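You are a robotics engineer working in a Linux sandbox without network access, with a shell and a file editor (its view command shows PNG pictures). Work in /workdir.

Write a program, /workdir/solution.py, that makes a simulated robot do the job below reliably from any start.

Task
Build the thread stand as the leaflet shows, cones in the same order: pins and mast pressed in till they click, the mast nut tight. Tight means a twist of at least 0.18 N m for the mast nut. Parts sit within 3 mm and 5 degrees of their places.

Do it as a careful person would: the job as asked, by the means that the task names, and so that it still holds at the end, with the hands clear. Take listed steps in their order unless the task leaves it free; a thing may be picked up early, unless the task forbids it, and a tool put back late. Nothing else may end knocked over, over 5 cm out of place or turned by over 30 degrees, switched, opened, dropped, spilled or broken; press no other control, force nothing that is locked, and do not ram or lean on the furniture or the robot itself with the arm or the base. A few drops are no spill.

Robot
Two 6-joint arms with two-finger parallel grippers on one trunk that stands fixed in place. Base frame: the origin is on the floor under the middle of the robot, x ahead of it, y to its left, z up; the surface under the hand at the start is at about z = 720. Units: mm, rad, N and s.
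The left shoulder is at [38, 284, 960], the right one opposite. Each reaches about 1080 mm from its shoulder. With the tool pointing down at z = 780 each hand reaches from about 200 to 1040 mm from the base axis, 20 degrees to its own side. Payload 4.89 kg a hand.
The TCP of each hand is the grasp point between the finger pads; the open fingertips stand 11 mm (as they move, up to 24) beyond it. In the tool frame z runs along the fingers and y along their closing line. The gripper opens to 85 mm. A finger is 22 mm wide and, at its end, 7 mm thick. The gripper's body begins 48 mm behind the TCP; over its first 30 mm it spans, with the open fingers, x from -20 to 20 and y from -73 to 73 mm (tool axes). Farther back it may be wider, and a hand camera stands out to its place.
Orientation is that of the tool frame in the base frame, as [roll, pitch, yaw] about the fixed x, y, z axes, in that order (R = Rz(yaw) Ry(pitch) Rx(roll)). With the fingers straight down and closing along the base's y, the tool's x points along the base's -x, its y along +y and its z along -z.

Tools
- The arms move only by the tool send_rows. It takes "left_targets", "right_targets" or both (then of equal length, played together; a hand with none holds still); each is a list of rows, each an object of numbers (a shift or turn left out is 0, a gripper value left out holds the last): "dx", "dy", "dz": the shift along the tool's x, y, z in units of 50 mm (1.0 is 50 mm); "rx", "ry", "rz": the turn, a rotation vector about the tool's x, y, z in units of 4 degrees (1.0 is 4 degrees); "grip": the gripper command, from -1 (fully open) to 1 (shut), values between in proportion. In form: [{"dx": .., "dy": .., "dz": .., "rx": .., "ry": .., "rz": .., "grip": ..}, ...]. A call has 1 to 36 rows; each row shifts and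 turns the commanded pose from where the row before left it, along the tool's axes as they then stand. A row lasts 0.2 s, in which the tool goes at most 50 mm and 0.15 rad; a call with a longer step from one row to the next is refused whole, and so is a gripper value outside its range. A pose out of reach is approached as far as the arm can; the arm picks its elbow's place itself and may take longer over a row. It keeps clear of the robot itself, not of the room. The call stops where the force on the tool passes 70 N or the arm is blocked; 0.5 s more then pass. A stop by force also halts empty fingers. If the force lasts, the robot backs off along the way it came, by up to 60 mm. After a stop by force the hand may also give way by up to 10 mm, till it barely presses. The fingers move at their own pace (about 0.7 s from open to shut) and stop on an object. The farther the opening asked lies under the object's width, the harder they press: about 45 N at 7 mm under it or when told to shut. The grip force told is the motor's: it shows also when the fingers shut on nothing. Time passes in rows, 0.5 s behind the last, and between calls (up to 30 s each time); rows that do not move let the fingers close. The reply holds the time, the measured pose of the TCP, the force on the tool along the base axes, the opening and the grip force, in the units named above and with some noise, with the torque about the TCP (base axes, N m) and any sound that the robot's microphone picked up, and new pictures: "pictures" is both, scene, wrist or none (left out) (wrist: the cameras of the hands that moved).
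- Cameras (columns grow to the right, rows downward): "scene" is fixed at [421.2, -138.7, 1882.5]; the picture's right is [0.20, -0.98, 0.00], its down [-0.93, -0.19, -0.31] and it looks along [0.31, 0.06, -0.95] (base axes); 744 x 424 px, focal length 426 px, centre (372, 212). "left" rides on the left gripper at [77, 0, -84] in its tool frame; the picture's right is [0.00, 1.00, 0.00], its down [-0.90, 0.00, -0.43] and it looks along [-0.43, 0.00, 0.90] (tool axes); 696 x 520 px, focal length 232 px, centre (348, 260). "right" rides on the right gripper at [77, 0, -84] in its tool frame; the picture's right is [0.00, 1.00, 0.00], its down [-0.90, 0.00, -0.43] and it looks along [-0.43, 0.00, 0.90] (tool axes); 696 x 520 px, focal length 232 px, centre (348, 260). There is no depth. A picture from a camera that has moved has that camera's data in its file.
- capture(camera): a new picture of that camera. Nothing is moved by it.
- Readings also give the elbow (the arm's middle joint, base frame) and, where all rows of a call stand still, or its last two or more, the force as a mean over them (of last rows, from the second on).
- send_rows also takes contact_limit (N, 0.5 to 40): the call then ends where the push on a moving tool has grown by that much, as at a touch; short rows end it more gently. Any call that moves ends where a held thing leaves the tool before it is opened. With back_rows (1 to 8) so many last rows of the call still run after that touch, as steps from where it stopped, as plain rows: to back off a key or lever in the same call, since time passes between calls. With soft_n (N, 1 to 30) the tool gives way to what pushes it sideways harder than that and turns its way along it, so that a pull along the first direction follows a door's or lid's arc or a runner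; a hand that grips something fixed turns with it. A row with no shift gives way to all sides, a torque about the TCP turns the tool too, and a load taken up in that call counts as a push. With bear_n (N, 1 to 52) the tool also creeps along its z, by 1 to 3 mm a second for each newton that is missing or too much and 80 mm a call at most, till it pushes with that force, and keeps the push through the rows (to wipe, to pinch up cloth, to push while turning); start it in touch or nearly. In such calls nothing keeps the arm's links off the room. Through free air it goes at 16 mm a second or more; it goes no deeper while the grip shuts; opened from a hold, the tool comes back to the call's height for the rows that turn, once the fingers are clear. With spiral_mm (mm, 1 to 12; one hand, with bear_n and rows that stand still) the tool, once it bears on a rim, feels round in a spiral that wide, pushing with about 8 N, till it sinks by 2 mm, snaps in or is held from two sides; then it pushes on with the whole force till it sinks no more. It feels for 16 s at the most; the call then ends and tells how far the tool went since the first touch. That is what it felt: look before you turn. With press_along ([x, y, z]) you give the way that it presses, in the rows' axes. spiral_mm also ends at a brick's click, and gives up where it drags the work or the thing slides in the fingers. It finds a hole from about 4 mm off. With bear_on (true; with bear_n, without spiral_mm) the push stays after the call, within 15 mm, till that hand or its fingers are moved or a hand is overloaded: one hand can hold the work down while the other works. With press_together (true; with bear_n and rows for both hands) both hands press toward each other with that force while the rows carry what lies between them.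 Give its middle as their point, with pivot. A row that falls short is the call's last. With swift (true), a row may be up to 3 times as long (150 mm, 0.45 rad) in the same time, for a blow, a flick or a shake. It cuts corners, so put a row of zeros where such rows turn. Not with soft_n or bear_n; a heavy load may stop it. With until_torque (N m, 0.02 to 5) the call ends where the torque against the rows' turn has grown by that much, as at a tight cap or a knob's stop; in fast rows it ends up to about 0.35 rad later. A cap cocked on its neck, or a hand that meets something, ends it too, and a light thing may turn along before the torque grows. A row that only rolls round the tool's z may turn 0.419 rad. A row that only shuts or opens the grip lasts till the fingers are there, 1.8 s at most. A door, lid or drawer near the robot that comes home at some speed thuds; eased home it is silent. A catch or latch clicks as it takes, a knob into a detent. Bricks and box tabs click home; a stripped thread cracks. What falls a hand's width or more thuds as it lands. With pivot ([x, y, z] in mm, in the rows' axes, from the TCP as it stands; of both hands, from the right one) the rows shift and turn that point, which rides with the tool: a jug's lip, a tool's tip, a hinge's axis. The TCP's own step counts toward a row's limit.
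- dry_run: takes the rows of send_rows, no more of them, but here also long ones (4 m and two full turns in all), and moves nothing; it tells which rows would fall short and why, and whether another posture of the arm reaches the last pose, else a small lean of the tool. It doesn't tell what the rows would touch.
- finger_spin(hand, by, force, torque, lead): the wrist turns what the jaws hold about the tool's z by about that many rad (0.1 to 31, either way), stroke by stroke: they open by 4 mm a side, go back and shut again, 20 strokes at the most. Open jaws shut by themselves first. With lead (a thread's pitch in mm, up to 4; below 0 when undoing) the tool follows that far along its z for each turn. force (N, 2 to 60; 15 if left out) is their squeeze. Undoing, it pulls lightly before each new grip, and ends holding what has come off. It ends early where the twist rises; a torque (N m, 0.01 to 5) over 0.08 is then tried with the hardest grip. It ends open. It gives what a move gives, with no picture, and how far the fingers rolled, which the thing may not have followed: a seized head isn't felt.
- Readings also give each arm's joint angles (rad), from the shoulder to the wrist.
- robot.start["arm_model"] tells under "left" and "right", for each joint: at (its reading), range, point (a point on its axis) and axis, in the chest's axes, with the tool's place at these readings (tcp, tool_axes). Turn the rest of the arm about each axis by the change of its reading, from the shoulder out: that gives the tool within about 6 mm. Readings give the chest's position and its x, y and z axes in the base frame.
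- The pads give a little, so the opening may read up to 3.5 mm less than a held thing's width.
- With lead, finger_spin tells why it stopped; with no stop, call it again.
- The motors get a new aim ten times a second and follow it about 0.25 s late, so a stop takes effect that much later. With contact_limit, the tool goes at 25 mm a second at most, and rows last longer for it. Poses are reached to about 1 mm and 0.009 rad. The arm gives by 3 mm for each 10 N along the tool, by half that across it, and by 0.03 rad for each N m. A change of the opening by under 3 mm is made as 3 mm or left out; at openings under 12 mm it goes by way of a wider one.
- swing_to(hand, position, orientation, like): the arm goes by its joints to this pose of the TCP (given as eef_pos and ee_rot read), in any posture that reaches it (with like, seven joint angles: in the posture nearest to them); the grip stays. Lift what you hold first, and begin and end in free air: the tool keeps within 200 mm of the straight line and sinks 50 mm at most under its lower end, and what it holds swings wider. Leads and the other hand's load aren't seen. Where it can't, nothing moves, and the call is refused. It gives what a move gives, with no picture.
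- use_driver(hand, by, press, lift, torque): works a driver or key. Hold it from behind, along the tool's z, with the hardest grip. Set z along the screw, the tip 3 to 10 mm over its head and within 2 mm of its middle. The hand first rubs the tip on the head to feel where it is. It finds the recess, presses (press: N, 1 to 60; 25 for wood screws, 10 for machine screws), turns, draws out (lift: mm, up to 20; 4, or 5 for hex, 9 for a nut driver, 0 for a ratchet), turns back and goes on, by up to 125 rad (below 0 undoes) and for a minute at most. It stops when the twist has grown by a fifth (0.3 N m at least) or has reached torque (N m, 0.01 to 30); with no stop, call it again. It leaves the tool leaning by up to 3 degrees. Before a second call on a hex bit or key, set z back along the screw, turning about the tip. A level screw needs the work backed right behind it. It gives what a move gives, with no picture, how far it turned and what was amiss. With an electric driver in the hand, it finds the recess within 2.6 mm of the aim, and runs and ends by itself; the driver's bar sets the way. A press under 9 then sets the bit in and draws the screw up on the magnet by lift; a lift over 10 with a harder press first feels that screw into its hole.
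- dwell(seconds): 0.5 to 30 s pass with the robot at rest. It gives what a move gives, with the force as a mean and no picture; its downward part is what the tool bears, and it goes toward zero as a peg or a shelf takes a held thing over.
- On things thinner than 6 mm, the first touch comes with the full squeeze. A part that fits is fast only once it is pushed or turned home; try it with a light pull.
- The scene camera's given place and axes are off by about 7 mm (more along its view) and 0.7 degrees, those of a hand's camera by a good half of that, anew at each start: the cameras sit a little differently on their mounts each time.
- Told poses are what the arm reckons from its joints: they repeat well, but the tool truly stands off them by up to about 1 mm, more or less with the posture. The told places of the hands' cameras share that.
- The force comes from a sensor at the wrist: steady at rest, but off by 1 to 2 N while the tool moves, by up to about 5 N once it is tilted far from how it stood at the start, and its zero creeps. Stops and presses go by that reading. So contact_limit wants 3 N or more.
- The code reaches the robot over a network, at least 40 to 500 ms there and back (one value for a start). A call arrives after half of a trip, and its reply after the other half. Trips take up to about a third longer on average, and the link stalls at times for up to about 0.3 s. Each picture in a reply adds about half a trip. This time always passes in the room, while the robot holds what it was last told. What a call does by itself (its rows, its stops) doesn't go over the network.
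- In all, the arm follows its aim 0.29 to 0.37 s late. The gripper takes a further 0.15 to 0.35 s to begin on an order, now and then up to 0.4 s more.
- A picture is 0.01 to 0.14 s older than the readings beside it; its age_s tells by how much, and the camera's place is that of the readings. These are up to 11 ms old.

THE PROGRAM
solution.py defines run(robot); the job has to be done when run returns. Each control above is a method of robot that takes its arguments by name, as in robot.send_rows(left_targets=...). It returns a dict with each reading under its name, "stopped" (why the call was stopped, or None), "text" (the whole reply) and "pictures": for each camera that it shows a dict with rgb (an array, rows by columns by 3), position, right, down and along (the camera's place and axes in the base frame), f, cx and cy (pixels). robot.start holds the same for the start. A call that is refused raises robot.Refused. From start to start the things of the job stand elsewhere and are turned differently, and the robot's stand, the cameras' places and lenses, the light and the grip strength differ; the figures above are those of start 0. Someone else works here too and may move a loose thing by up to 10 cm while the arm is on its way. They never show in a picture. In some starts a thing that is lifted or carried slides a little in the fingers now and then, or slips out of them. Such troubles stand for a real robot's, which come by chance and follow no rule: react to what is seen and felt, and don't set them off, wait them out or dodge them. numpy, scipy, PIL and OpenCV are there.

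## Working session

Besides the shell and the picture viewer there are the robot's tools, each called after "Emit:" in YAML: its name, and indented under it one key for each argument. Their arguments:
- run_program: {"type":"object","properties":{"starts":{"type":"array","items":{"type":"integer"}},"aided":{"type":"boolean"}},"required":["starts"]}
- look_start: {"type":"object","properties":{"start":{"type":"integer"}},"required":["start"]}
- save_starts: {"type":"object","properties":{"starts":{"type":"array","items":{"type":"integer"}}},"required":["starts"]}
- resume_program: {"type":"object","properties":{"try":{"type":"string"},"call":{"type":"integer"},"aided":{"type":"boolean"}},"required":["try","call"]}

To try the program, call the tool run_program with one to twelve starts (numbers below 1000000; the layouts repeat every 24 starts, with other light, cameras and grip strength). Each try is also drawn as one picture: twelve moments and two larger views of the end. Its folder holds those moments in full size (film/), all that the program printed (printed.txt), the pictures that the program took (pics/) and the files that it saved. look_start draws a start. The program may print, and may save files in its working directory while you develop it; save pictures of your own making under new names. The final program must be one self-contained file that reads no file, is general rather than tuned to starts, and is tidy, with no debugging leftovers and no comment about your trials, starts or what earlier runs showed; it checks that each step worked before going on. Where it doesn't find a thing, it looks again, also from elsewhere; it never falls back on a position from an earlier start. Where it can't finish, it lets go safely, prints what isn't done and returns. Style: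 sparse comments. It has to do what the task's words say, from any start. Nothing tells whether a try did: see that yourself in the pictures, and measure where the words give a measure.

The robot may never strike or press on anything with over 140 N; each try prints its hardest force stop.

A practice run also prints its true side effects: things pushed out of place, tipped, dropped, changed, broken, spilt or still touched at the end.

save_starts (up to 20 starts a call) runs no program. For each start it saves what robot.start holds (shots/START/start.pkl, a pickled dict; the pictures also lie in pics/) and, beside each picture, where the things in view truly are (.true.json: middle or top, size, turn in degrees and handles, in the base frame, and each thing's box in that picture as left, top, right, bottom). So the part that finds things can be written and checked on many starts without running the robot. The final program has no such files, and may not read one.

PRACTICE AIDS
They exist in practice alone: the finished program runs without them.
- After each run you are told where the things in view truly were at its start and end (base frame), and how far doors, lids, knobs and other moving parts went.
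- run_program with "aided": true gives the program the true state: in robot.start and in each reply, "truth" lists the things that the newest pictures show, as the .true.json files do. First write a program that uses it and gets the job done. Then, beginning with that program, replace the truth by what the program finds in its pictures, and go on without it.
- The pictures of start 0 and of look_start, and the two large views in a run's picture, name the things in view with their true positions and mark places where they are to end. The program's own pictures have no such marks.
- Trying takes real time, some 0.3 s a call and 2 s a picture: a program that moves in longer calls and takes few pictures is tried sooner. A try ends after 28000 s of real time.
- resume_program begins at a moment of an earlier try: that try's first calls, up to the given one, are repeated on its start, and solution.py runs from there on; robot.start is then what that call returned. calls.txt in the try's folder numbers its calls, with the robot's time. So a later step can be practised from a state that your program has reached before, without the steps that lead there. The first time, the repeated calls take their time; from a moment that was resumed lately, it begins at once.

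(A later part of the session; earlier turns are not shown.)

```bash
cd /workdir && cat src/a_motion.py src/b_shapes.py
```

```text
"""Builds the thread stand: pins, pads, holders, cones, mast, guide, nut."""
import copy
import itertools
from dataclasses import dataclass, field
from functools import cached_property

import cv2
import numpy as np
from scipy.ndimage import gaussian_filter1d, map_coordinates
from scipy.optimize import least_squares
from scipy.sparse import coo_matrix
from scipy.sparse.csgraph import dijkstra
from scipy.spatial.transform import Rotation

UP = np.array([0.0, 0.0, 1.0])
norm = np.linalg.norm


class Trouble(Exception):
    """A step did not work out; the message says what was seen or felt."""


def unit(v):
    return v / np.maximum(norm(v, axis=-1, keepdims=True), 1e-9)


def wrap(angle, period=2 * np.pi):
    return (angle + period / 2) % period - period / 2


def spin(yaw):
    c, s = np.cos(yaw), np.sin(yaw)
    return np.array([[c, -s, 0], [s, c, 0], [0, 0, 1.0]])


def pitched(angle):
    c, s = np.cos(angle), np.sin(angle)
    return np.array([[c, 0, s], [0, 1.0, 0], [-s, 0, c]])


def step_up(value, low, high):
    return np.clip((value - low) / (high - low), 0, 1)


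def apart(a, b):
    """The distance seen from above."""
    return norm(a[..., :2] - b[..., :2], axis=-1)


def heading(yaw):
    return np.stack([np.cos(yaw), np.sin(yaw), 0 * yaw], -1)


# ---------------------------------------------------------------- arms
# A pose is [x, y, z, yaw, tilt]. The jaws always close along a level line;
# tilt swings the fingers about that line, towards the heading yaw.

SHOULDER, OFFSET, UPPER, FORE, WRIST, HAND = (60, 420, 960), 134, 425, 392, 100, 242
MAX_STRETCH, MAX_ROLL = 814, np.radians(171)
CAMERA = np.array([77.0, 0, -84])


def tool_axes(q):
    ahead, tilt = heading(q[..., 3]), q[..., 4:5]
    x = -ahead * np.cos(tilt) - UP * np.sin(tilt)
    z = ahead * np.sin(tilt) - UP * np.cos(tilt)
    return np.stack([x, np.cross(z, x), z], -1)


def between(a, b, step=45.0, turn=0.13):
    """The poses after a, up to b."""
    d = b - a
    n = max(1, int(np.ceil(max(norm(d[:3]) / step, norm(d[3:]) / turn))))
    return a + d * np.arange(1, n + 1)[:, None] / n


def moved(q, shift):
    return q + np.r_[shift, 0, 0]


def withdrawn(q, distance):
    back = -tool_axes(q)[..., 2]
    return q + distance * np.concatenate([back, 0 * back[..., :2]], -1)


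class Arm:
    def __init__(self, robot, side):
        self.robot, self.side = robot, side
        self.sign = 1 if side == "left" else -1
        self.shoulder = np.array(SHOULDER) * [1.0, self.sign, 1]
        self.camera_fix, self.table = np.zeros(6), None  # as calibrated; the table's level as this arm sees it
        self.table_colour = np.full(3, 140.0)
        self.held, self.hold = None, None  # the load in the tool's frame, and how it is held
        self.shut_width, self.clicked = 0.0, False
        self.read(robot.start)
        self.sync()
        self.idle_force = self.force

    def read(self, reply):
        self.reply = reply
        get = lambda name: np.array(reply[f"{self.side}_{name}"], float)
        self.p, self.R = get("eef_pos"), Rotation.from_euler("xyz", get("ee_rot")).as_matrix()
        self.force, self.torque = get("ft_force"), get("wrist_torque")
        self.width, self.squeeze = float(get("grip_width")), float(get("gripper_force"))
        self.clicked |= "snap" in str(reply.get("heard"))
        pan, *_, roll = -self.sign * get("joint angles")
        yaw = np.arctan2(-self.R[0, 1], self.R[1, 1])
        tilt = np.arctan2(-self.R[2, 0], -self.R[2, 2])
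        self.q = np.r_[self.p, pan - roll + wrap(yaw - pan + roll), tilt]
        return reply

    def sync(self):
        self.aim, self.aim_axes = self.q.copy(), self.R

    def links(self, q):
        """Joint places for poses q, with how far the arm is stretched and the wrist rolled."""
        axes = tool_axes(q)
        x, z = axes[..., 0], axes[..., 2]
        wrist = q[..., :3] - HAND * z
        d = wrist - self.shoulder
        radius = np.maximum(norm(d[..., :2], axis=-1), OFFSET)
        pan = np.arctan2(d[..., 1], d[..., 0]) + self.sign * np.arcsin(OFFSET / radius)
        out, left = heading(pan), heading(pan + np.pi / 2)
        link = unit(np.cross(z, left))
        bend = wrist - WRIST * link
        a, b = ((bend - self.shoulder) * out).sum(-1), bend[..., 2] - self.shoulder[2]
        stretch = np.hypot(a, b)
        cosine = (UPPER ** 2 + stretch ** 2 - FORE ** 2) / (2 * UPPER * stretch)
        rise = np.arctan2(b, a) + np.arccos(np.clip(cosine, -1, 1))
        elbow = self.shoulder + UPPER * (out * np.cos(rise)[..., None] + UP * np.sin(rise)[..., None])
        roll = np.arctan2((np.cross(-link, x) * z).sum(-1), (-link * x).sum(-1))
        roll = pan - q[..., 3] + wrap(roll - pan + q[..., 3])
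        ok = (stretch < MAX_STRETCH) & (a > 220) & (abs(roll) < MAX_ROLL)
        ok &= abs((z * left).sum(-1)) < 0.8
        return dict(axes=axes, wrist=wrist, bend=bend, elbow=elbow, link=link,
                    outward=left * self.sign, stretch=stretch, roll=roll, ok=ok)

    def load(self):
        return self.held.carried(self.p, self.R)

    def gripping(self):
        return self.width > self.shut_width - 3 and self.squeeze > 1.2

    def bearing(self, point):
        d = np.asarray(point)[:2] - self.shoulder[:2]
        return np.arctan2(d[1], d[0])

    def rows(self, poses):
        rows = []
        for q in poses:
            axes = tool_axes(q)
            shift = self.aim_axes.T @ (q[:3] - self.aim[:3]) / 50
            turn = Rotation.from_matrix(self.aim_axes.T @ axes).as_rotvec(degrees=True) / 4
            rows.append(dict(zip(("dx", "dy", "dz", "rx", "ry", "rz"), map(float, np.r_[shift, turn]))))
            self.aim, self.aim_axes = q.copy(), axes
        return rows

    def send(self, rows, **options):
        reply = self.read(self.robot.send_rows(**{f"{self.side}_targets": rows}, **options))
        if reply["stopped"]:
            self.sync()
        return reply["stopped"]

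    def follow(self, *corners, step=45.0, **options):
        """Goes through the corners; returns why it was stopped, or None."""
        corners = [self.aim, *corners]
        poses = np.concatenate([between(a, b, step) for a, b in zip(corners, corners[1:])])
        for start in range(0, len(poses), 36):
            if self.send(self.rows(poses[start:start + 36]), **options):
                return self.reply["stopped"]

    def wait(self, seconds=0.5):
        self.read(self.robot.dwell(seconds=seconds))

    def jaws(self, width):
        """Sends the fingers to the width and waits till they rest."""
        opening = width > self.width
        self.send([{"grip": 1 - width / 42.5}])
        for _ in range(4):
            before = self.width
            if opening and before > width - 2.5:
                break
            self.wait()
            if abs(self.width - before) < 0.5:
                break

    def settle(self, target, point=np.zeros(3), within=0.45):
        """Brings a point that rides with the tool (tool axes) over the target."""
        for _ in range(4):
            miss = (target - self.p - self.R @ point) * [1, 1, 0]
            if norm(miss) < within:
                break
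            self.follow(moved(self.aim, miss if norm(miss) > 1.5 else 0.7 * miss))

    def picture(self):
        return self.robot.capture(camera=self.side)["pictures"][self.side]


# ---------------------------------------------------------------- the kit
# Sizes in mm. A part's frame has its origin under its middle, z up, y along its length.

LIGHT, DARK = (0.3, 0.3, 0.3), (-0.3, -0.3, -0.3)
RED, WARM, COLD, ANY = (0.7, -0.7, 0), (0.7, 0, -0.7), (-0.7, 0, 0.7), (0, 0, 0)
CIRCLE = heading(np.arange(36) * np.pi / 18)
SQUARE = np.array([[1, -1, 0], [1, 1, 0], [-1, 1, 0], [-1, -1, 0.0]])


def disc(z, r, y=0):
    return CIRCLE * r + [0, y, z]


def oblong(z, half_x, half_y):
    return SQUARE * [half_x, half_y, 0] + [0, 0, z]


class Round:
    def __init__(self, z0, z1, r0, r1=None):
        self.z, self.r = (z0, z1), (r0, r1 or r0)
        self.low, self.high = disc(z0, self.r[0]), disc(z1, self.r[1])

    def beside(self, p):
        return np.hypot(p[..., 0], p[..., 1]) - self.r[1]

    def distance(self, p):
        side = np.hypot(p[..., 0], p[..., 1]) - np.interp(p[..., 2], self.z, self.r)
        end = np.maximum(self.z[0] - p[..., 2], p[..., 2] - self.z[1])
        return np.hypot(np.maximum(side, 0), np.maximum(end, 0)) + np.minimum(np.maximum(side, end), 0)


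class Block:
    def __init__(self, z0, z1, half_x, half_y):
        self.middle, self.half = UP * (z0 + z1) / 2, np.array([half_x, half_y, (z1 - z0) / 2])
        self.low, self.high, self.z_top = oblong(z0, half_x, half_y), oblong(z1, half_x, half_y), z1

    def beside(self, p):
        return (abs(p) - self.half)[..., :2].max(-1)

    def distance(self, p):
        d = abs(p - self.middle) - self.half
        return norm(np.maximum(d, 0), axis=-1) + np.minimum(d.max(-1), 0)


class Tent:
    """The leaflet with its prop; the printed face rises from the y axis."""

    def __init__(self, half_y, depth, height):
        self.half_y, self.depth, self.height = half_y, depth, height
        self.low = oblong(0, depth / 2, half_y) + [depth / 2, 0, 0]
        self.high = oblong(height, 1, half_y) + [depth, 0, 0]

    def distance(self, p):
        face = (p[..., 2] * self.depth - p[..., 0] * self.height) / np.hypot(self.depth, self.height)
        d = np.stack([face, abs(p[..., 1]) - self.half_y, p[..., 2] - self.height], -1)
        return norm(np.maximum(d, 0), axis=-1) + np.minimum(d.max(-1), 0)


@dataclass(eq=False)
class Kind:
    name: str
    pieces: list
    outline: tuple = None  # how the part's colour differs from what lies around it
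    marks: list = field(default_factory=list)  # flat loops, with how inside differs from outside
    round: bool = True
    postures: tuple = ()  # in which it can come to rest, its length along x

    @property
    def height(self):
        return self.pieces[-1].high[0, 2]

    @cached_property
    def skin(self):
        """Points all over the surface."""
        points = []
        for piece in self.pieces:
            for share in np.linspace(0, 1, 2 + int((piece.high[0, 2] - piece.low[0, 2]) / 14)):
                loop = (piece.low + share * (piece.high - piece.low))[::3 if isinstance(piece, Round) else 1]
                for a, b in zip(loop, np.roll(loop, -1, 0)):
                    points += list(np.linspace(a, b, 1 + int(norm(b - a) / 16), endpoint=False))
        for r in np.arange(7, self.pieces[0].low[0, 0] - 5, 10) if self.round else ():
            points += list(disc(0, r)[::4])
        return np.array(points)

    @cached_property
    def radius(self):
        return norm(self.skin, axis=1).max()


PLACES = (135, 55, -55, -135)
RACK_PINS, RACK_MAST, RACK_FLOOR = (95, 50, 5, -40), -90, 6
CONE_ORDER = ("brown", "blue", "yellow", "white")
STANDING, LYING, INVERTED = pitched(0), pitched(np.pi / 2), pitched(np.pi)
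ACROSS = np.pi / 2

BASE = Kind("base", [Block(0, 18, 42, 175), Block(18, 44, 13, 17)], round=False, marks=[
    (oblong(18, 42, 175), LIGHT), (oblong(44, 6.7, 10.7), DARK), *[(disc(18, 6, y), DARK) for y in PLACES]])
RACK = Kind("rack", [Block(0, 40, 30, 120)], WARM, round=False, marks=[
    (disc(39, 11.2, RACK_MAST), DARK), *[(disc(39, 5.8, y), DARK) for y in RACK_PINS]])
BOARD = Kind("pad board", [Block(0, 4, 79, 79)], round=False)
PEDESTAL = Kind("pedestal", [Round(0, 18, 12)])
CRADLE = Kind("cradle", [Block(0, 4, 19, 88)], round=False)
TRESTLE = Kind("trestle", [Block(0, 18, 19, 7)], round=False)
LEAFLET = Kind("leaflet", [Tent(210, 152, 263)], round=False, marks=[
    (np.array([[0, 210, 0], [0, -210, 0], [152, -210, 263], [152, 210, 263.0]]), LIGHT)])
FLAT = (BASE, RACK, BOARD, PEDESTAL, CRADLE, TRESTLE)

PIN = Kind("pin", [Round(0, 86, 5), Round(86, 90, 5, 3.5)], ANY, postures=(LYING,))
PAD = Kind("pad", [Round(0, 7, 28)], DARK, [(disc(7, 7), ANY)], postures=(STANDING,))
HOLDER = Kind("holder", [Round(0, 24, 21, 18.5), Round(24, 40, 12)], RED, [(disc(40, 5.5), DARK)],
              postures=(STANDING, LYING, INVERTED))
CONE = Kind("cone", [Round(0, 9, 27), Round(9, 98, 29.3, 20.8), Round(98, 115, 14.9, 14.2)], ANY,
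            [(disc(116, 10.8), DARK)], postures=(STANDING, LYING))
MAST = Kind("mast", [Block(0, 210, 5, 9), Block(210, 215, 8.5, 12.5), Block(215, 224, 5, 9), Round(224, 236, 3)],
            ANY, round=False, postures=(LYING, LYING @ spin(ACROSS)))
GUIDE = Kind("guide", [Block(0, 10, 11, 148)], marks=[(disc(10, 7, y), LIGHT) for y in PLACES],
             round=False, postures=(spin(ACROSS),))
NUT = Kind("nut", [Round(1.5, 15, 13.6)], WARM, [(disc(16, 3.1), DARK)], postures=(STANDING, LYING))
PARTS, PRESSED = (PIN, PAD, HOLDER, CONE, MAST, GUIDE, NUT), (PIN, MAST)

EYELET = Kind("eyelet", [], marks=[(disc(0, 7), LIGHT)])
PIN_TOP = Kind("pin", [Round(70, 86, 5), Round(86, 90, 5, 3.5)], ANY, [(disc(90, 3.5), ANY)])
SOCKET = Kind("socket", [], marks=[(oblong(44, 6.7, 10.7), DARK), (oblong(44, 13, 17), ANY)], round=False)


@dataclass(eq=False)
class Thing:
    kind: Kind
    p: np.ndarray
    R: np.ndarray = field(default_factory=lambda: np.eye(3))
    colour: str = ""
    on: "Thing" = None  # what carries it
    mounted: bool = False

    def __str__(self):
        return f"{self.colour} {self.kind.name}".strip()

    @property
    def yaw(self):
        return np.arctan2(-self.R[0, 1], self.R[1, 1])

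    @property
    def axis(self):
        return self.R[:, 2]

    @property
    def upright(self):
        return self.axis[2] > 0.98

    @property
    def middle(self):
        return self.at(0, 0, self.kind.height / 2)

    def at(self, *local):
        return self.p + self.R @ np.array(local, float)

    def to_world(self, points):
        return points @ self.R.T + self.p

    def carried(self, p, R):
        return Thing(self.kind, p + R @ self.p, R @ self.R, self.colour)

    def seen_from(self, p, R):
        return self.carried(-R.T @ p, R.T)

    def distance(self, points):
        local = (points - self.p) @ self.R
        return np.min([piece.distance(local) for piece in self.kind.pieces], 0)


def mismatch(a, b):
    """How far the farthest point of one thing is from its place in the other; half turns of bars don't count."""
    if a.kind.round:
        return max(norm(a.p - b.p), norm(a.middle - b.middle), 0.5 * a.kind.radius * norm(a.axis - b.axis))
    return norm(a.p - b.p) + 100 * (abs(wrap(a.yaw - b.yaw, np.pi)) + norm(a.axis - b.axis))


def needs_standing(part):
    return not part.upright and part.kind not in PRESSED


def fingertip(width):
    """How far the fingertips stand beyond the TCP."""
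    return np.sqrt(57 ** 2 - (width / 2 - 6) ** 2) - 32.5


def hand_hulls(width):
    gap, tip = width / 2, fingertip(width)
    finger = list(itertools.product((-11.5, 11.5), (gap, gap + 13), (tip - 40, tip)))
    linkage = [(s * x, y, z) for s in (-1, 1) for x, y, z in (
        (15, gap, tip - 38), (15, gap + 33, tip - 42), (20, 73, -90), (20, 5, -76), (20, gap - 1, tip - 48))]
    palm = list(itertools.product((-20, 20), (-30, 30), (-90, -48)))
    return [np.array(palm)] + [np.array(h) * [1, s, 1] for h in (finger, linkage) for s in (-1, 1)]


def finger_points(width):
    """The outline of the fingertips, from shut on this width to open."""
    tip = fingertip(width)
    return np.array([(x, s * y, tip - h) for x in (-11, 0, 11) for h in (0, 12, 24)
                     for y in (width / 2 + 3, width / 2 + 16) for s in (-1, 1)])


def hand_spheres(width):
    gap, tip = width / 2, fingertip(width)
    finger = [(x, gap + y, tip - h, r) for x in (-6, 6) for y, h, r in ((4, 4.5, 5), (5.5, 14, 6.5), (5.5, 25, 6.5))]
    side = finger + [(0, gap + 8, tip - 36, 13), (0, gap + 18, tip - 48, 16), (0, 54, -68, 20), (0, 54, -88, 20),
                     (0, 27, -68, 20)]
    rest = [(0, 0, -68, 20), (0, 0, -92, 24), (-38, 0, -98, 24), (80, 0, -100, 22), (52, 0, -112, 16),
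            *[(0, 0, -h, 42) for h in (132, 165, 200, 240, 268)]]
    return np.array([(x, s * y, z, r) for s in (-1, 1) for x, y, z, r in side] + rest, float)
```

```bash
cd /workdir && cat src/c_vision.py src/d_find.py
```

```text
# ---------------------------------------------------------------- seeing

class View:
    """A hand camera's picture, with the hand itself masked out."""

    def __init__(self, picture, arm):
        self.arm, self.tool, self.width = arm, (arm.p, arm.R), arm.width
        self.load = hulls_of(arm.load()) if arm.held else []
        self.rgb = picture["rgb"].astype(np.float32)
        u, _, v = np.linalg.svd(np.array([picture[k] for k in ("right", "down", "along")], float))
        self.told = np.array(picture["position"], float), u @ v
        self.f, self.centre = picture["f"], np.array([picture["cx"], picture["cy"]]) - 0.5
        self.fresh = 1.0
        self.refresh()

    def correct(self, fix):
        eye, axes = self.told
        self.eye, self.axes = eye + fix[:3] @ axes, Rotation.from_rotvec(fix[3:] / 100).as_matrix() @ axes

    def refresh(self):
        self.correct(self.arm.camera_fix)
        p, R = self.tool
        fingers = self.cover([h @ R.T + p for h in hand_hulls(self.width)], 3 if self.arm.table else 20)
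        self.hand = fingers | self.cover(self.load, 5)

    def project(self, points):
        d = (points - self.eye) @ self.axes.T
        return self.centre + self.f * d[..., :2] / np.maximum(d[..., 2:], 1.0)

    def rays(self, pixels):
        xy = (pixels - self.centre) / self.f
        return unit(np.concatenate([xy, np.ones_like(xy[..., :1])], -1) @ self.axes)

    def cover(self, hulls, grow=0):
        mask = np.zeros(self.rgb.shape[:2], np.uint8)
        for points in hulls:
            if ((points - self.eye) @ self.axes[2]).min() > 5:
                cv2.fillConvexPoly(mask, cv2.convexHull(self.project(points).round().astype(np.int32)), 1)
        if grow:
            mask = cv2.dilate(mask, np.ones((2 * abs(grow) + 1,) * 2, np.uint8))
        return mask > 0

    def shows(self, points, hidden=None):
        hidden = self.hand if hidden is None else hidden
        u, v = np.moveaxis(self.project(points).round().astype(int), -1, 0)
        height, width = hidden.shape
        inside = (u > 3) & (u < width - 4) & (v > 3) & (v < height - 4) & ((points - self.eye) @ self.axes[2] > 20)
        return inside & ~hidden[v.clip(0, height - 1), u.clip(0, width - 1)]

    def sample(self, image, points):
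        pixels = self.project(points).astype(np.float32)
        return cv2.remap(image, pixels[..., 0], pixels[..., 1], cv2.INTER_LINEAR)

    def tones(self):
        """Lightness, redness and yellowness, as log ratios to the table top."""
        r, g, b = np.moveaxis(np.log((self.rgb + 6) / (self.arm.table_colour + 6)), -1, 0).astype(np.float32)
        return g, r - g, g - b

    def news(self, earlier, gone, known):
        """This view, weighted by how it differs from an earlier one, or else from its own background."""
        now = np.log(self.rgb + 10)
        then = np.log(cv2.medianBlur(self.rgb.astype(np.uint8), 101) + np.float32(10))
        if earlier:
            pixels = np.dstack(np.indices(self.hand.shape)[::-1])
            old = np.log(earlier.sample(earlier.rgb, self.eye + 450 * self.rays(pixels)) + 10)
            same = ~(self.hand | earlier.hand | self.cover(hulls_of(*gone), 5))
            then[same] = old[same] + np.median(now[same] - old[same], 0)
        view = copy.copy(self)
        change = np.maximum(now - cv2.dilate(then, None), cv2.erode(then, None) - now).max(2)
        view.fresh, view.hand = step_up(change, 0.05, 0.2), self.hand | self.cover(hulls_of(*known), 2)
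        return view


def hulls_of(*things):
    return [thing.to_world(np.r_[piece.low, piece.high]) for thing in things for piece in thing.kind.pieces]


def outline_edges(piece, eye):
    low, high = piece.low, piece.high
    next_low, next_high = np.roll(low, -1, 0), np.roll(high, -1, 0)
    facing = (np.cross(next_low - low, high - low) * (eye - low)).sum(1) > 0
    top, bottom, sides = facing != (eye[2] > high[0, 2]), facing != (eye[2] < low[0, 2]), facing != np.roll(facing, 1)
    sides &= isinstance(piece, Round) or high[0, 2] - low[0, 2] > 50
    return np.r_[high[top], low[bottom], low[sides]], np.r_[next_high[top], next_low[bottom], high[sides]]


def edge_points(view, thing, hidden):
    """Points on the edges that the view should show: place, direction, inner side and contrast."""
    kind, eye = thing.kind, (view.eye - thing.p) @ thing.R
    loops = [(loop, np.roll(loop, -1, 0), loop.mean(0), contrast, hidden)
             for loop, contrast in kind.marks if eye[2] > loop[0, 2] + 0.25 * norm(eye - loop[0])]
    if kind.outline is not None:
        hulls = hulls_of(thing)
        for i, piece in enumerate(kind.pieces):
            behind = hidden | view.cover(hulls[:i] + hulls[i + 1:], 1)
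            loops.append((*outline_edges(piece, eye), np.r_[piece.low, piece.high].mean(0), kind.outline, behind))
    found = [np.zeros((0, 4, 3))]
    for starts, ends, middle, contrast, mask in loops:
        for a, b in zip(starts, ends):
            length = norm(b - a)
            n = int(np.clip(length / 3, 1, 24))
            rim = 0.1 if length > 50 else 0.15
            points = a + (b - a) * (rim + (1 - 2 * rim) * (np.arange(n)[:, None] + 0.5) / n)
            points = points[view.shows(thing.to_world(points), mask)]
            found.append(np.stack(np.broadcast_arrays(points, (b - a) / length, middle, contrast), 1))
    return np.concatenate(found)


def find_edges(view, thing, edges, reach):
    """Where the picture has these edges, within reach pixels of the thing's present pose."""
    points, along, middles, contrast = np.moveaxis(edges, 1, 0)
    pixels = view.project(thing.to_world(points))
    across = unit(view.project(thing.to_world(points + 0.1 * along)) - pixels)[:, ::-1] * [1, -1]
    across *= np.sign((across * (pixels - view.project(thing.to_world(middles)))).sum(1))[:, None]
    steps = np.arange(-reach - 2, reach + 2.01, 0.25)
    line = (pixels[:, None] + across[:, None] * steps[:, None]).astype(np.float32)
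    colours = cv2.remap(view.rgb, line[..., 0], line[..., 1], cv2.INTER_CUBIC, borderMode=cv2.BORDER_REPLICATE)
    fall = -4 * gaussian_filter1d(colours * (140 / view.arm.table_colour), 2.5, axis=1, order=1)[:, 7:-7]
    strength = np.where(contrast.any(1)[:, None], (fall * contrast[:, None]).sum(2), norm(fall, axis=2) / 1.7)
    steps, inner = steps[8:-8], strength[:, 1:-1]
    peaks = (inner >= strength[:, :-2]) & (inner > strength[:, 2:]) & (inner > 2.0)
    merit = np.where(peaks, inner * (1 - 0.5 * (steps / reach) ** 2), 0)
    i, k = np.arange(len(edges)), merit.argmax(1)
    a, b, c = strength[i, k], strength[i, k + 1], strength[i, k + 2]
    offset = steps[k] + 0.125 * (a - c) / np.minimum(a - 2 * b + c, -1e-6)
    ok = peaks.any(1)
    return points[ok], (pixels + across * offset[:, None])[ok], across[ok], b[ok]


def on_table(thing, x):
    """Free to slide and, where that shows, to turn."""
    turn = x[2] / 100 * (not (thing.kind.round and abs(thing.axis[2]) > 0.98))
    return Thing(thing.kind, thing.p + [x[0], x[1], 0], spin(turn) @ thing.R, thing.colour)


def in_space(thing, x):
    turn = Rotation.from_rotvec(thing.R @ (x[3:] * [1, 1, not thing.kind.round]) / 100).as_matrix()
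    return thing.carried(thing.middle - turn @ thing.middle + x[:3], turn)


def fit(views, thing, reaches=(6, 4, 2.5, 1.5), free=on_table, leeway=(20, 20, 20), blockers=(), strict=False):
    """Fits the thing's edges to the views; returns it with the share of its edges that match.

    If strict, faint edges count less, and so do edges that all face one way, as the table's own do."""
    x, leeway = np.zeros(len(leeway)), np.array(leeway, float)
    hidden = [v.hand | v.cover(hulls_of(*blockers), 2) for v in views]
    for reach in reaches:
        now = free(thing, x)
        sought = [(v, edge_points(v, now, h)) for v, h in zip(views, hidden)]
        found = [(v, *find_edges(v, now, e, reach)) for v, e in sought if len(e)]
        total = sum(len(e) for _, e in sought)
        if sum(len(f[1]) for f in found) < 8:
            return thing, 0.0

        def misses(y):
            trial = free(thing, y)
            return np.concatenate([((v.project(trial.to_world(p)) - q) * n).sum(1) for v, p, q, n, _ in found])

        strength = np.concatenate([f[4] for f in found])
        weights = np.sqrt(np.minimum(strength / 10, 1))
        x = least_squares(lambda y: np.r_[misses(y) * weights, 0.3 * y / leeway], x,
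                          loss="cauchy", f_scale=0.3 * reach, max_nfev=25).x
    thing, match = free(thing, x), 0.0
    for view, points, pixels, across, strength in found:
        points = thing.to_world(points)
        close = abs(((view.project(points) - pixels) * across).sum(1)) < 0.5 + 0.7 * view.f / norm(points - view.eye, axis=1)
        votes = close * np.minimum(strength / (12 if strict else 5), 1)
        match += votes.sum() - strict * 0.7 * norm(votes @ across)
    return thing, match / max(total, 60 if strict else 16)


class Plan:
    """The table from above, on a grid."""

    def __init__(self, middle=(760, 0), half=(440, 780), cell=2.0):
        self.cell = cell
        x, y = (np.arange(m - h, m + h, cell) for m, h in zip(middle, half))
        self.xy = np.stack(np.meshgrid(x, y, indexing="ij"), -1)

    def level(self, z):
        return np.dstack([self.xy, np.full(self.xy.shape[:2], z)])

    def blend(self, views, feature, z, match=None):
        """A feature of the pictures laid on the level z and averaged; steep, near views count most."""
        points, total, weights = self.level(z), 0, 1e-9
        for view in views:
            image = view.sample((feature(*view.tones()) * view.fresh).astype(np.float32), points)
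            weight = view.shows(points).astype(np.float32)
            if match is not None:
                image = likeness(image, match)
                weight = cv2.erode(weight, np.ones(match.shape, np.uint8), borderValue=0)
            weight *= ((view.eye[2] - z) / norm(points - view.eye, axis=-1)) ** 3
            total, weights = total + image * weight, weights + weight
        return (total / weights).astype(np.float32)

    def stencil(self, reach, pattern, yaw=0.0):
        steps = np.arange(-(reach // self.cell), reach // self.cell + 1) * self.cell
        x, y = np.meshgrid(steps, steps, indexing="ij")
        c, s = np.cos(yaw), np.sin(yaw)
        return cv2.GaussianBlur(pattern(c * x + s * y, c * y - s * x).astype(np.float32), (3, 3), 0.6)

    def contrast(self, image, reach, inside, around, yaw=0.0):
        a, b = self.stencil(reach, inside, yaw), self.stencil(reach, around, yaw)
        return cv2.filter2D(image, -1, a / a.sum() - b / b.sum(), borderType=cv2.BORDER_CONSTANT)

    def best_turns(self, image, reach, inside, around, degrees):
        """For each cell, the greatest contrast and the yaw that gives it."""
        scores = np.array([self.contrast(image, reach, inside, around, yaw) for yaw in np.radians(degrees)])
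        return scores.max(0), np.radians(degrees)[scores.argmax(0)]

    def peaks(self, score, least, spacing, most=8):
        score = score.copy()
        for _ in range(most):
            cell = np.unravel_index(score.argmax(), score.shape)
            if score[cell] < least:
                return
            yield self.xy[cell], cell
            score[norm(self.xy - self.xy[cell], axis=-1) < spacing] = -1


def likeness(image, pattern):
    """Correlation with the pattern; faint texture scores low."""
    size, pattern = pattern.shape, (pattern - pattern.mean()) / pattern.std()
    spread = cv2.blur(image * image, size) - cv2.blur(image, size) ** 2
    return cv2.filter2D(image, -1, pattern / pattern.size) / np.sqrt(np.maximum(spread, 0) + 0.08 ** 2)


def lightness(light, red, yellow):
    return np.exp(light)


def find_guide(views, plan, z):
    """The guide, by the row of its four eyelets; z is the level of its underside."""
    ring = plan.stencil(10, lambda x, y: (np.hypot(x, y) > 3) & (np.hypot(x, y) < 7.3))
    best, guide = 0.5, None
    for view in views:
        score = plan.blend([view], lightness, z + 10, ring)
        for a, b in itertools.combinations([xy for xy, _ in plan.peaks(score, 0.4, 30, 12)], 2):
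            if abs(norm(a - b) - 270) < 12:
                row = (a + b) / 2 + np.array(PLACES)[:, None] * unit(a - b)
                merit = np.mean([score[norm(plan.xy - p, axis=-1) < 6].max(initial=0) for p in row])
                if merit > best:
                    yaw = wrap(np.arctan2(*(a - b)[::-1]) - np.pi / 2, np.pi)
                    best, guide = merit, Thing(GUIDE, np.r_[(a + b) / 2, z], spin(yaw))
    return guide


def eyelet(view, guess):
    """The pixel of the eyelet that lies near the guess, or None."""
    plan = Plan(guess[:2], (34, 34), 1.0)
    ring = plan.stencil(10, lambda x, y: (np.hypot(x, y) > 3) & (np.hypot(x, y) < 7.3))
    for xy, _ in plan.peaks(plan.blend([view], lightness, guess[2], ring), 0.6, 30, 1):
        ring, match = fit([view], Thing(EYELET, np.r_[xy, guess[2]]), (2.5, 1.5, 1.5))
        if match > 0.8:
            return view.project(ring.p)


def calibrate(views, guide):
    """Finds how the camera truly sits on the hand, and the level of the guide's eyelets."""
    marks = np.array([guide.at(0, y, 10) for y in PLACES])
    seen = [(view, k, eyelet(view, marks[k])) for view in views for k in range(4)]
    seen = [s for s in seen if s[2] is not None]
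    if len(seen) < 10:
        raise Trouble("too few of the guide's eyelets were seen to check a hand camera")

    def misses(x):
        for view in views:
            view.correct(x[:6])
        trial = on_table(guide, x[6:9])
        pixels = [view.project(trial.at(0, PLACES[k], 10 + x[9])) - pixel for view, k, pixel in seen]
        return np.concatenate(pixels + [0.01 * x])

    result = least_squares(misses, np.zeros(10), loss="soft_l1", f_scale=0.3)
    if np.median(abs(result.fun)) > 0.5:
        raise Trouble("the views of the guide do not agree")
    return result.x[:6], marks[0, 2] + result.x[9]


CONE_TONES = {"brown": (-1.0, 0.28, 0.31), "blue": (-0.66, -0.3, -0.31),
              "yellow": (-0.2, 0.26, 1.2), "white": (0.05, 0.02, 0.06)}


def tint(red, yellow, slack):
    return lambda _, r, y: np.exp(-((r - red) / slack) ** 2 - ((y - yellow) / (1.5 * slack)) ** 2)


def redness(light, red, yellow):
    return step_up(red, 0.45, 0.8)


def brassiness(light, red, yellow):
    return step_up(yellow, 0.5, 0.85)


def feltiness(light, red, yellow):
    return step_up(-light, 0.3, 0.55) * tint(0, 0, 0.12)(light, red, yellow)


def darkness(light, red, yellow):
    return step_up(-light, 0.2, 0.5) * tint(0, 0, 0.25)(light, red, yellow)


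def creaminess(light, red, yellow):
    return step_up(light, -0.1, 0.15) * tint(0.03, 0.15, 0.06)(light, red, yellow)


def woodiness(light, red, yellow):
    return tint(0.28, 0.48, 0.15)(light, red, yellow)


def paperiness(light, red, yellow):
    return step_up(light, -0.15, 0.1) * step_up(yellow, 0.01, 0.06) * step_up(-yellow, -0.3, -0.2)


def bareness(light, red, yellow):
    return (abs(light) < 0.4) * (abs(red) < 0.1) * (abs(yellow) < 0.1)


def within(r0, r1):
    return lambda x, y: (np.hypot(x, y) >= r0) & (np.hypot(x, y) < r1)


def boxed(half_x, half_y, rim=0):
    inside = lambda x, y, more: (abs(x) < half_x + more) & (abs(y) < half_y + more)
    return lambda x, y: inside(x, y, rim) & ~inside(x, y, 2) if rim else inside(x, y, 0)


def nearest(views, point):
    """The closest views that show the point, all from one hand."""
    views = sorted((v for v in views if v.shows(point)), key=lambda v: norm(v.eye - point))
    return [v for v in views if v.arm is views[0].arm][:2]


def colour_of(cone, views):
    points = cone.to_world(np.outer(np.arange(15, 90, 10), UP))
    tones = [np.stack([view.sample(t, points[None])[0] for t in view.tones()], 1)[view.shows(points)] for view in views]
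    tone = np.median(np.concatenate(tones + [np.zeros((1, 3))]), 0)
    return min(CONE_TONES, key=lambda name: norm((tone - CONE_TONES[name]) * [0.2, 1, 0.7]))


def find_upright(kind, views, plan, z):
    """All round parts of this kind that stand on the level z, the best match first."""
    if kind is CONE:
        ring = plan.stencil(16, lambda x, y: within(10.8, 15)(x, y) + 0.5 * within(15, 30)(x, y))
        score = plan.blend(views, lightness, z + 116, ring)
    else:
        feature, level, hole, radius = {HOLDER: (redness, 22, 0, 19), NUT: (brassiness, 10, 0, 14),
                                        PAD: (feltiness, 7, 8, 28)}[kind]
        score = plan.contrast(plan.blend(views, feature, z + level), radius + 14,
                              within(hole, radius), within(radius + 3, radius + 12))
    found = []
    for xy, _ in plan.peaks(score, 0.33, 35):
        thing, match = fit(nearest(views, np.r_[xy, z + kind.height]), Thing(kind, np.r_[xy, z]))
        if match > 0.42:
            thing.colour = colour_of(thing, views) if kind is CONE else ""
            found.append((match, thing))
    return [thing for _, thing in sorted(found, key=lambda f: -f[0])]


def pad_board(pads, z):
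    """The board and its pedestals, from the pads that lie on them."""
    things = [Thing(PEDESTAL, np.r_[pad.p[:2], z]) for pad in pads]
    if len(pads) == 4:
        corners = np.array([pad.p[0] + 1j * pad.p[1] for pad in pads])
        middle = corners.mean()
        yaw = np.angle(-((corners - middle) ** 4).sum()) / 4
        things.append(Thing(BOARD, np.array([middle.real, middle.imag, z]), spin(yaw)))
    return things


def find_slab(kind, views, plan, z):
    """The base or the rack."""
    slab = kind.pieces[0]
    half_x, half_y, _ = slab.half
    image = plan.blend(views, creaminess if kind is BASE else woodiness, z + slab.z_top)
    score, yaw = plan.best_turns(image, np.hypot(half_x, half_y) + 20, boxed(half_x, half_y),
                                 boxed(half_x, half_y, 16), range(-90, 90, 3))
    for xy, cell in plan.peaks(score, 0.25, 100, 2):
        near = nearest(views, np.r_[xy, z + slab.z_top])
        fits = [fit(near, Thing(kind, np.r_[xy, z], spin(yaw[cell] + turn)), (8, 5, 3, 2, 1.5))
                for turn in ((0,) if kind is BASE else (0, np.pi))]
        thing, match = max(fits, key=lambda f: f[1])
        if match > 0.45:
            return thing


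def find_leaflet(views, plan, z, base):
    """By the step from the table to the paper along its lower edge."""
    image = plan.blend(views, paperiness, z) * (plan.xy[..., 0] > base.p[0] + 60)
    strip = lambda x, y: (x > 0) & (x < 32) & (abs(y) < 212)
    around = lambda x, y: (x > -24) & (x < 32) & (abs(y) < 270) & ~((x > 0) & (abs(y) < 220))
    score, yaw = plan.best_turns(image, 272, strip, around, range(-30, 31, 2))
    for xy, cell in plan.peaks(score, 0.15, 100, 1):
        return fit(views, Thing(LEAFLET, np.r_[xy, z], spin(yaw[cell])), (20, 12, 6, 3))[0]


def look_of(part):
    if part.kind is CONE:
        return tint(*CONE_TONES[part.colour][1:], 0.25)
    return {PAD: feltiness, HOLDER: redness, GUIDE: darkness, NUT: brassiness}.get(part.kind, tint(0, 0.05, 0.3))


def guess_strays(part, views, bench):
    """Poses in which a part like this may have come to rest, each with a score."""
    plan, guesses = Plan(((bench.wall + 430) / 2, 0), ((bench.wall - 390) / 2, 780)), []
    for posture, floor in itertools.product(part.kind.postures, (0, 18)):
        half_x, half_y, half_z = np.ptp(part.kind.skin @ posture.T, axis=0) / 2
        image = plan.blend(views, look_of(part), bench.z + floor + half_z)
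        score, yaw = plan.best_turns(image, np.hypot(half_x, half_y) + 14, boxed(half_x, half_y),
                                     boxed(half_x, half_y, 12), np.arange(0, 180, min(300 / half_x, 15)))
        for xy, cell in plan.peaks(score, 0.12, 50, 5):
            turns = (0, np.pi) if half_x > 40 else np.radians(np.arange(0, 360, 30))
            for guess in (bench.rest(part, posture, xy, yaw[cell] + turn) for turn in turns):
                if not any(norm(guess.p - g.p) < 3 and norm((guess.R - g.R)[:, 2 if g.kind.round else slice(3)]) < 0.1
                           for _, g in guesses):
                    guesses.append((score[cell], guess))
    return guesses


def recognise(guesses, views, bench):
    """The guess that suits the close views best, fitted to them, and how well it does."""
    if not views:
        return guesses[0], 0.0
    low = min(guess.middle[2] for guess in guesses)
    blockers = [t for t in bench.things if t.kind in PARTS and t.at(0, 0, t.kind.height)[2] > low + 10]
    fits = []
    for guess in guesses:
        if guess.on:
            exposed = Thing(PIN_TOP, guess.p) if guess.kind is PIN else guess
            found, match = fit(views, exposed, (8, 5, 3, 1.5), blockers=blockers, strict=True)
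            fits.append((guess, (match + 0.04) * (apart(found.p, guess.p) < 9)))
        else:
            fits.append(fit(views, guess, (10, 6, 3, 1.5), blockers=blockers, strict=True))
    fits = sorted(fits, key=lambda f: -f[1])[:6]
    for flat in [part for part, _ in fits if not part.on]:
        part, match = fit(views, flat, (5, 3, 2, 1.5), in_space, (10,) * 6, blockers, strict=True)
        skin = part.to_world(part.kind.skin)
        if (skin[:, 2] - bench.ground(skin, -2)).min() > -4 and norm(part.middle - flat.middle) < 25:
            fits.append((part, match - 0.07))
    return max(fits, key=lambda f: f[1])
```

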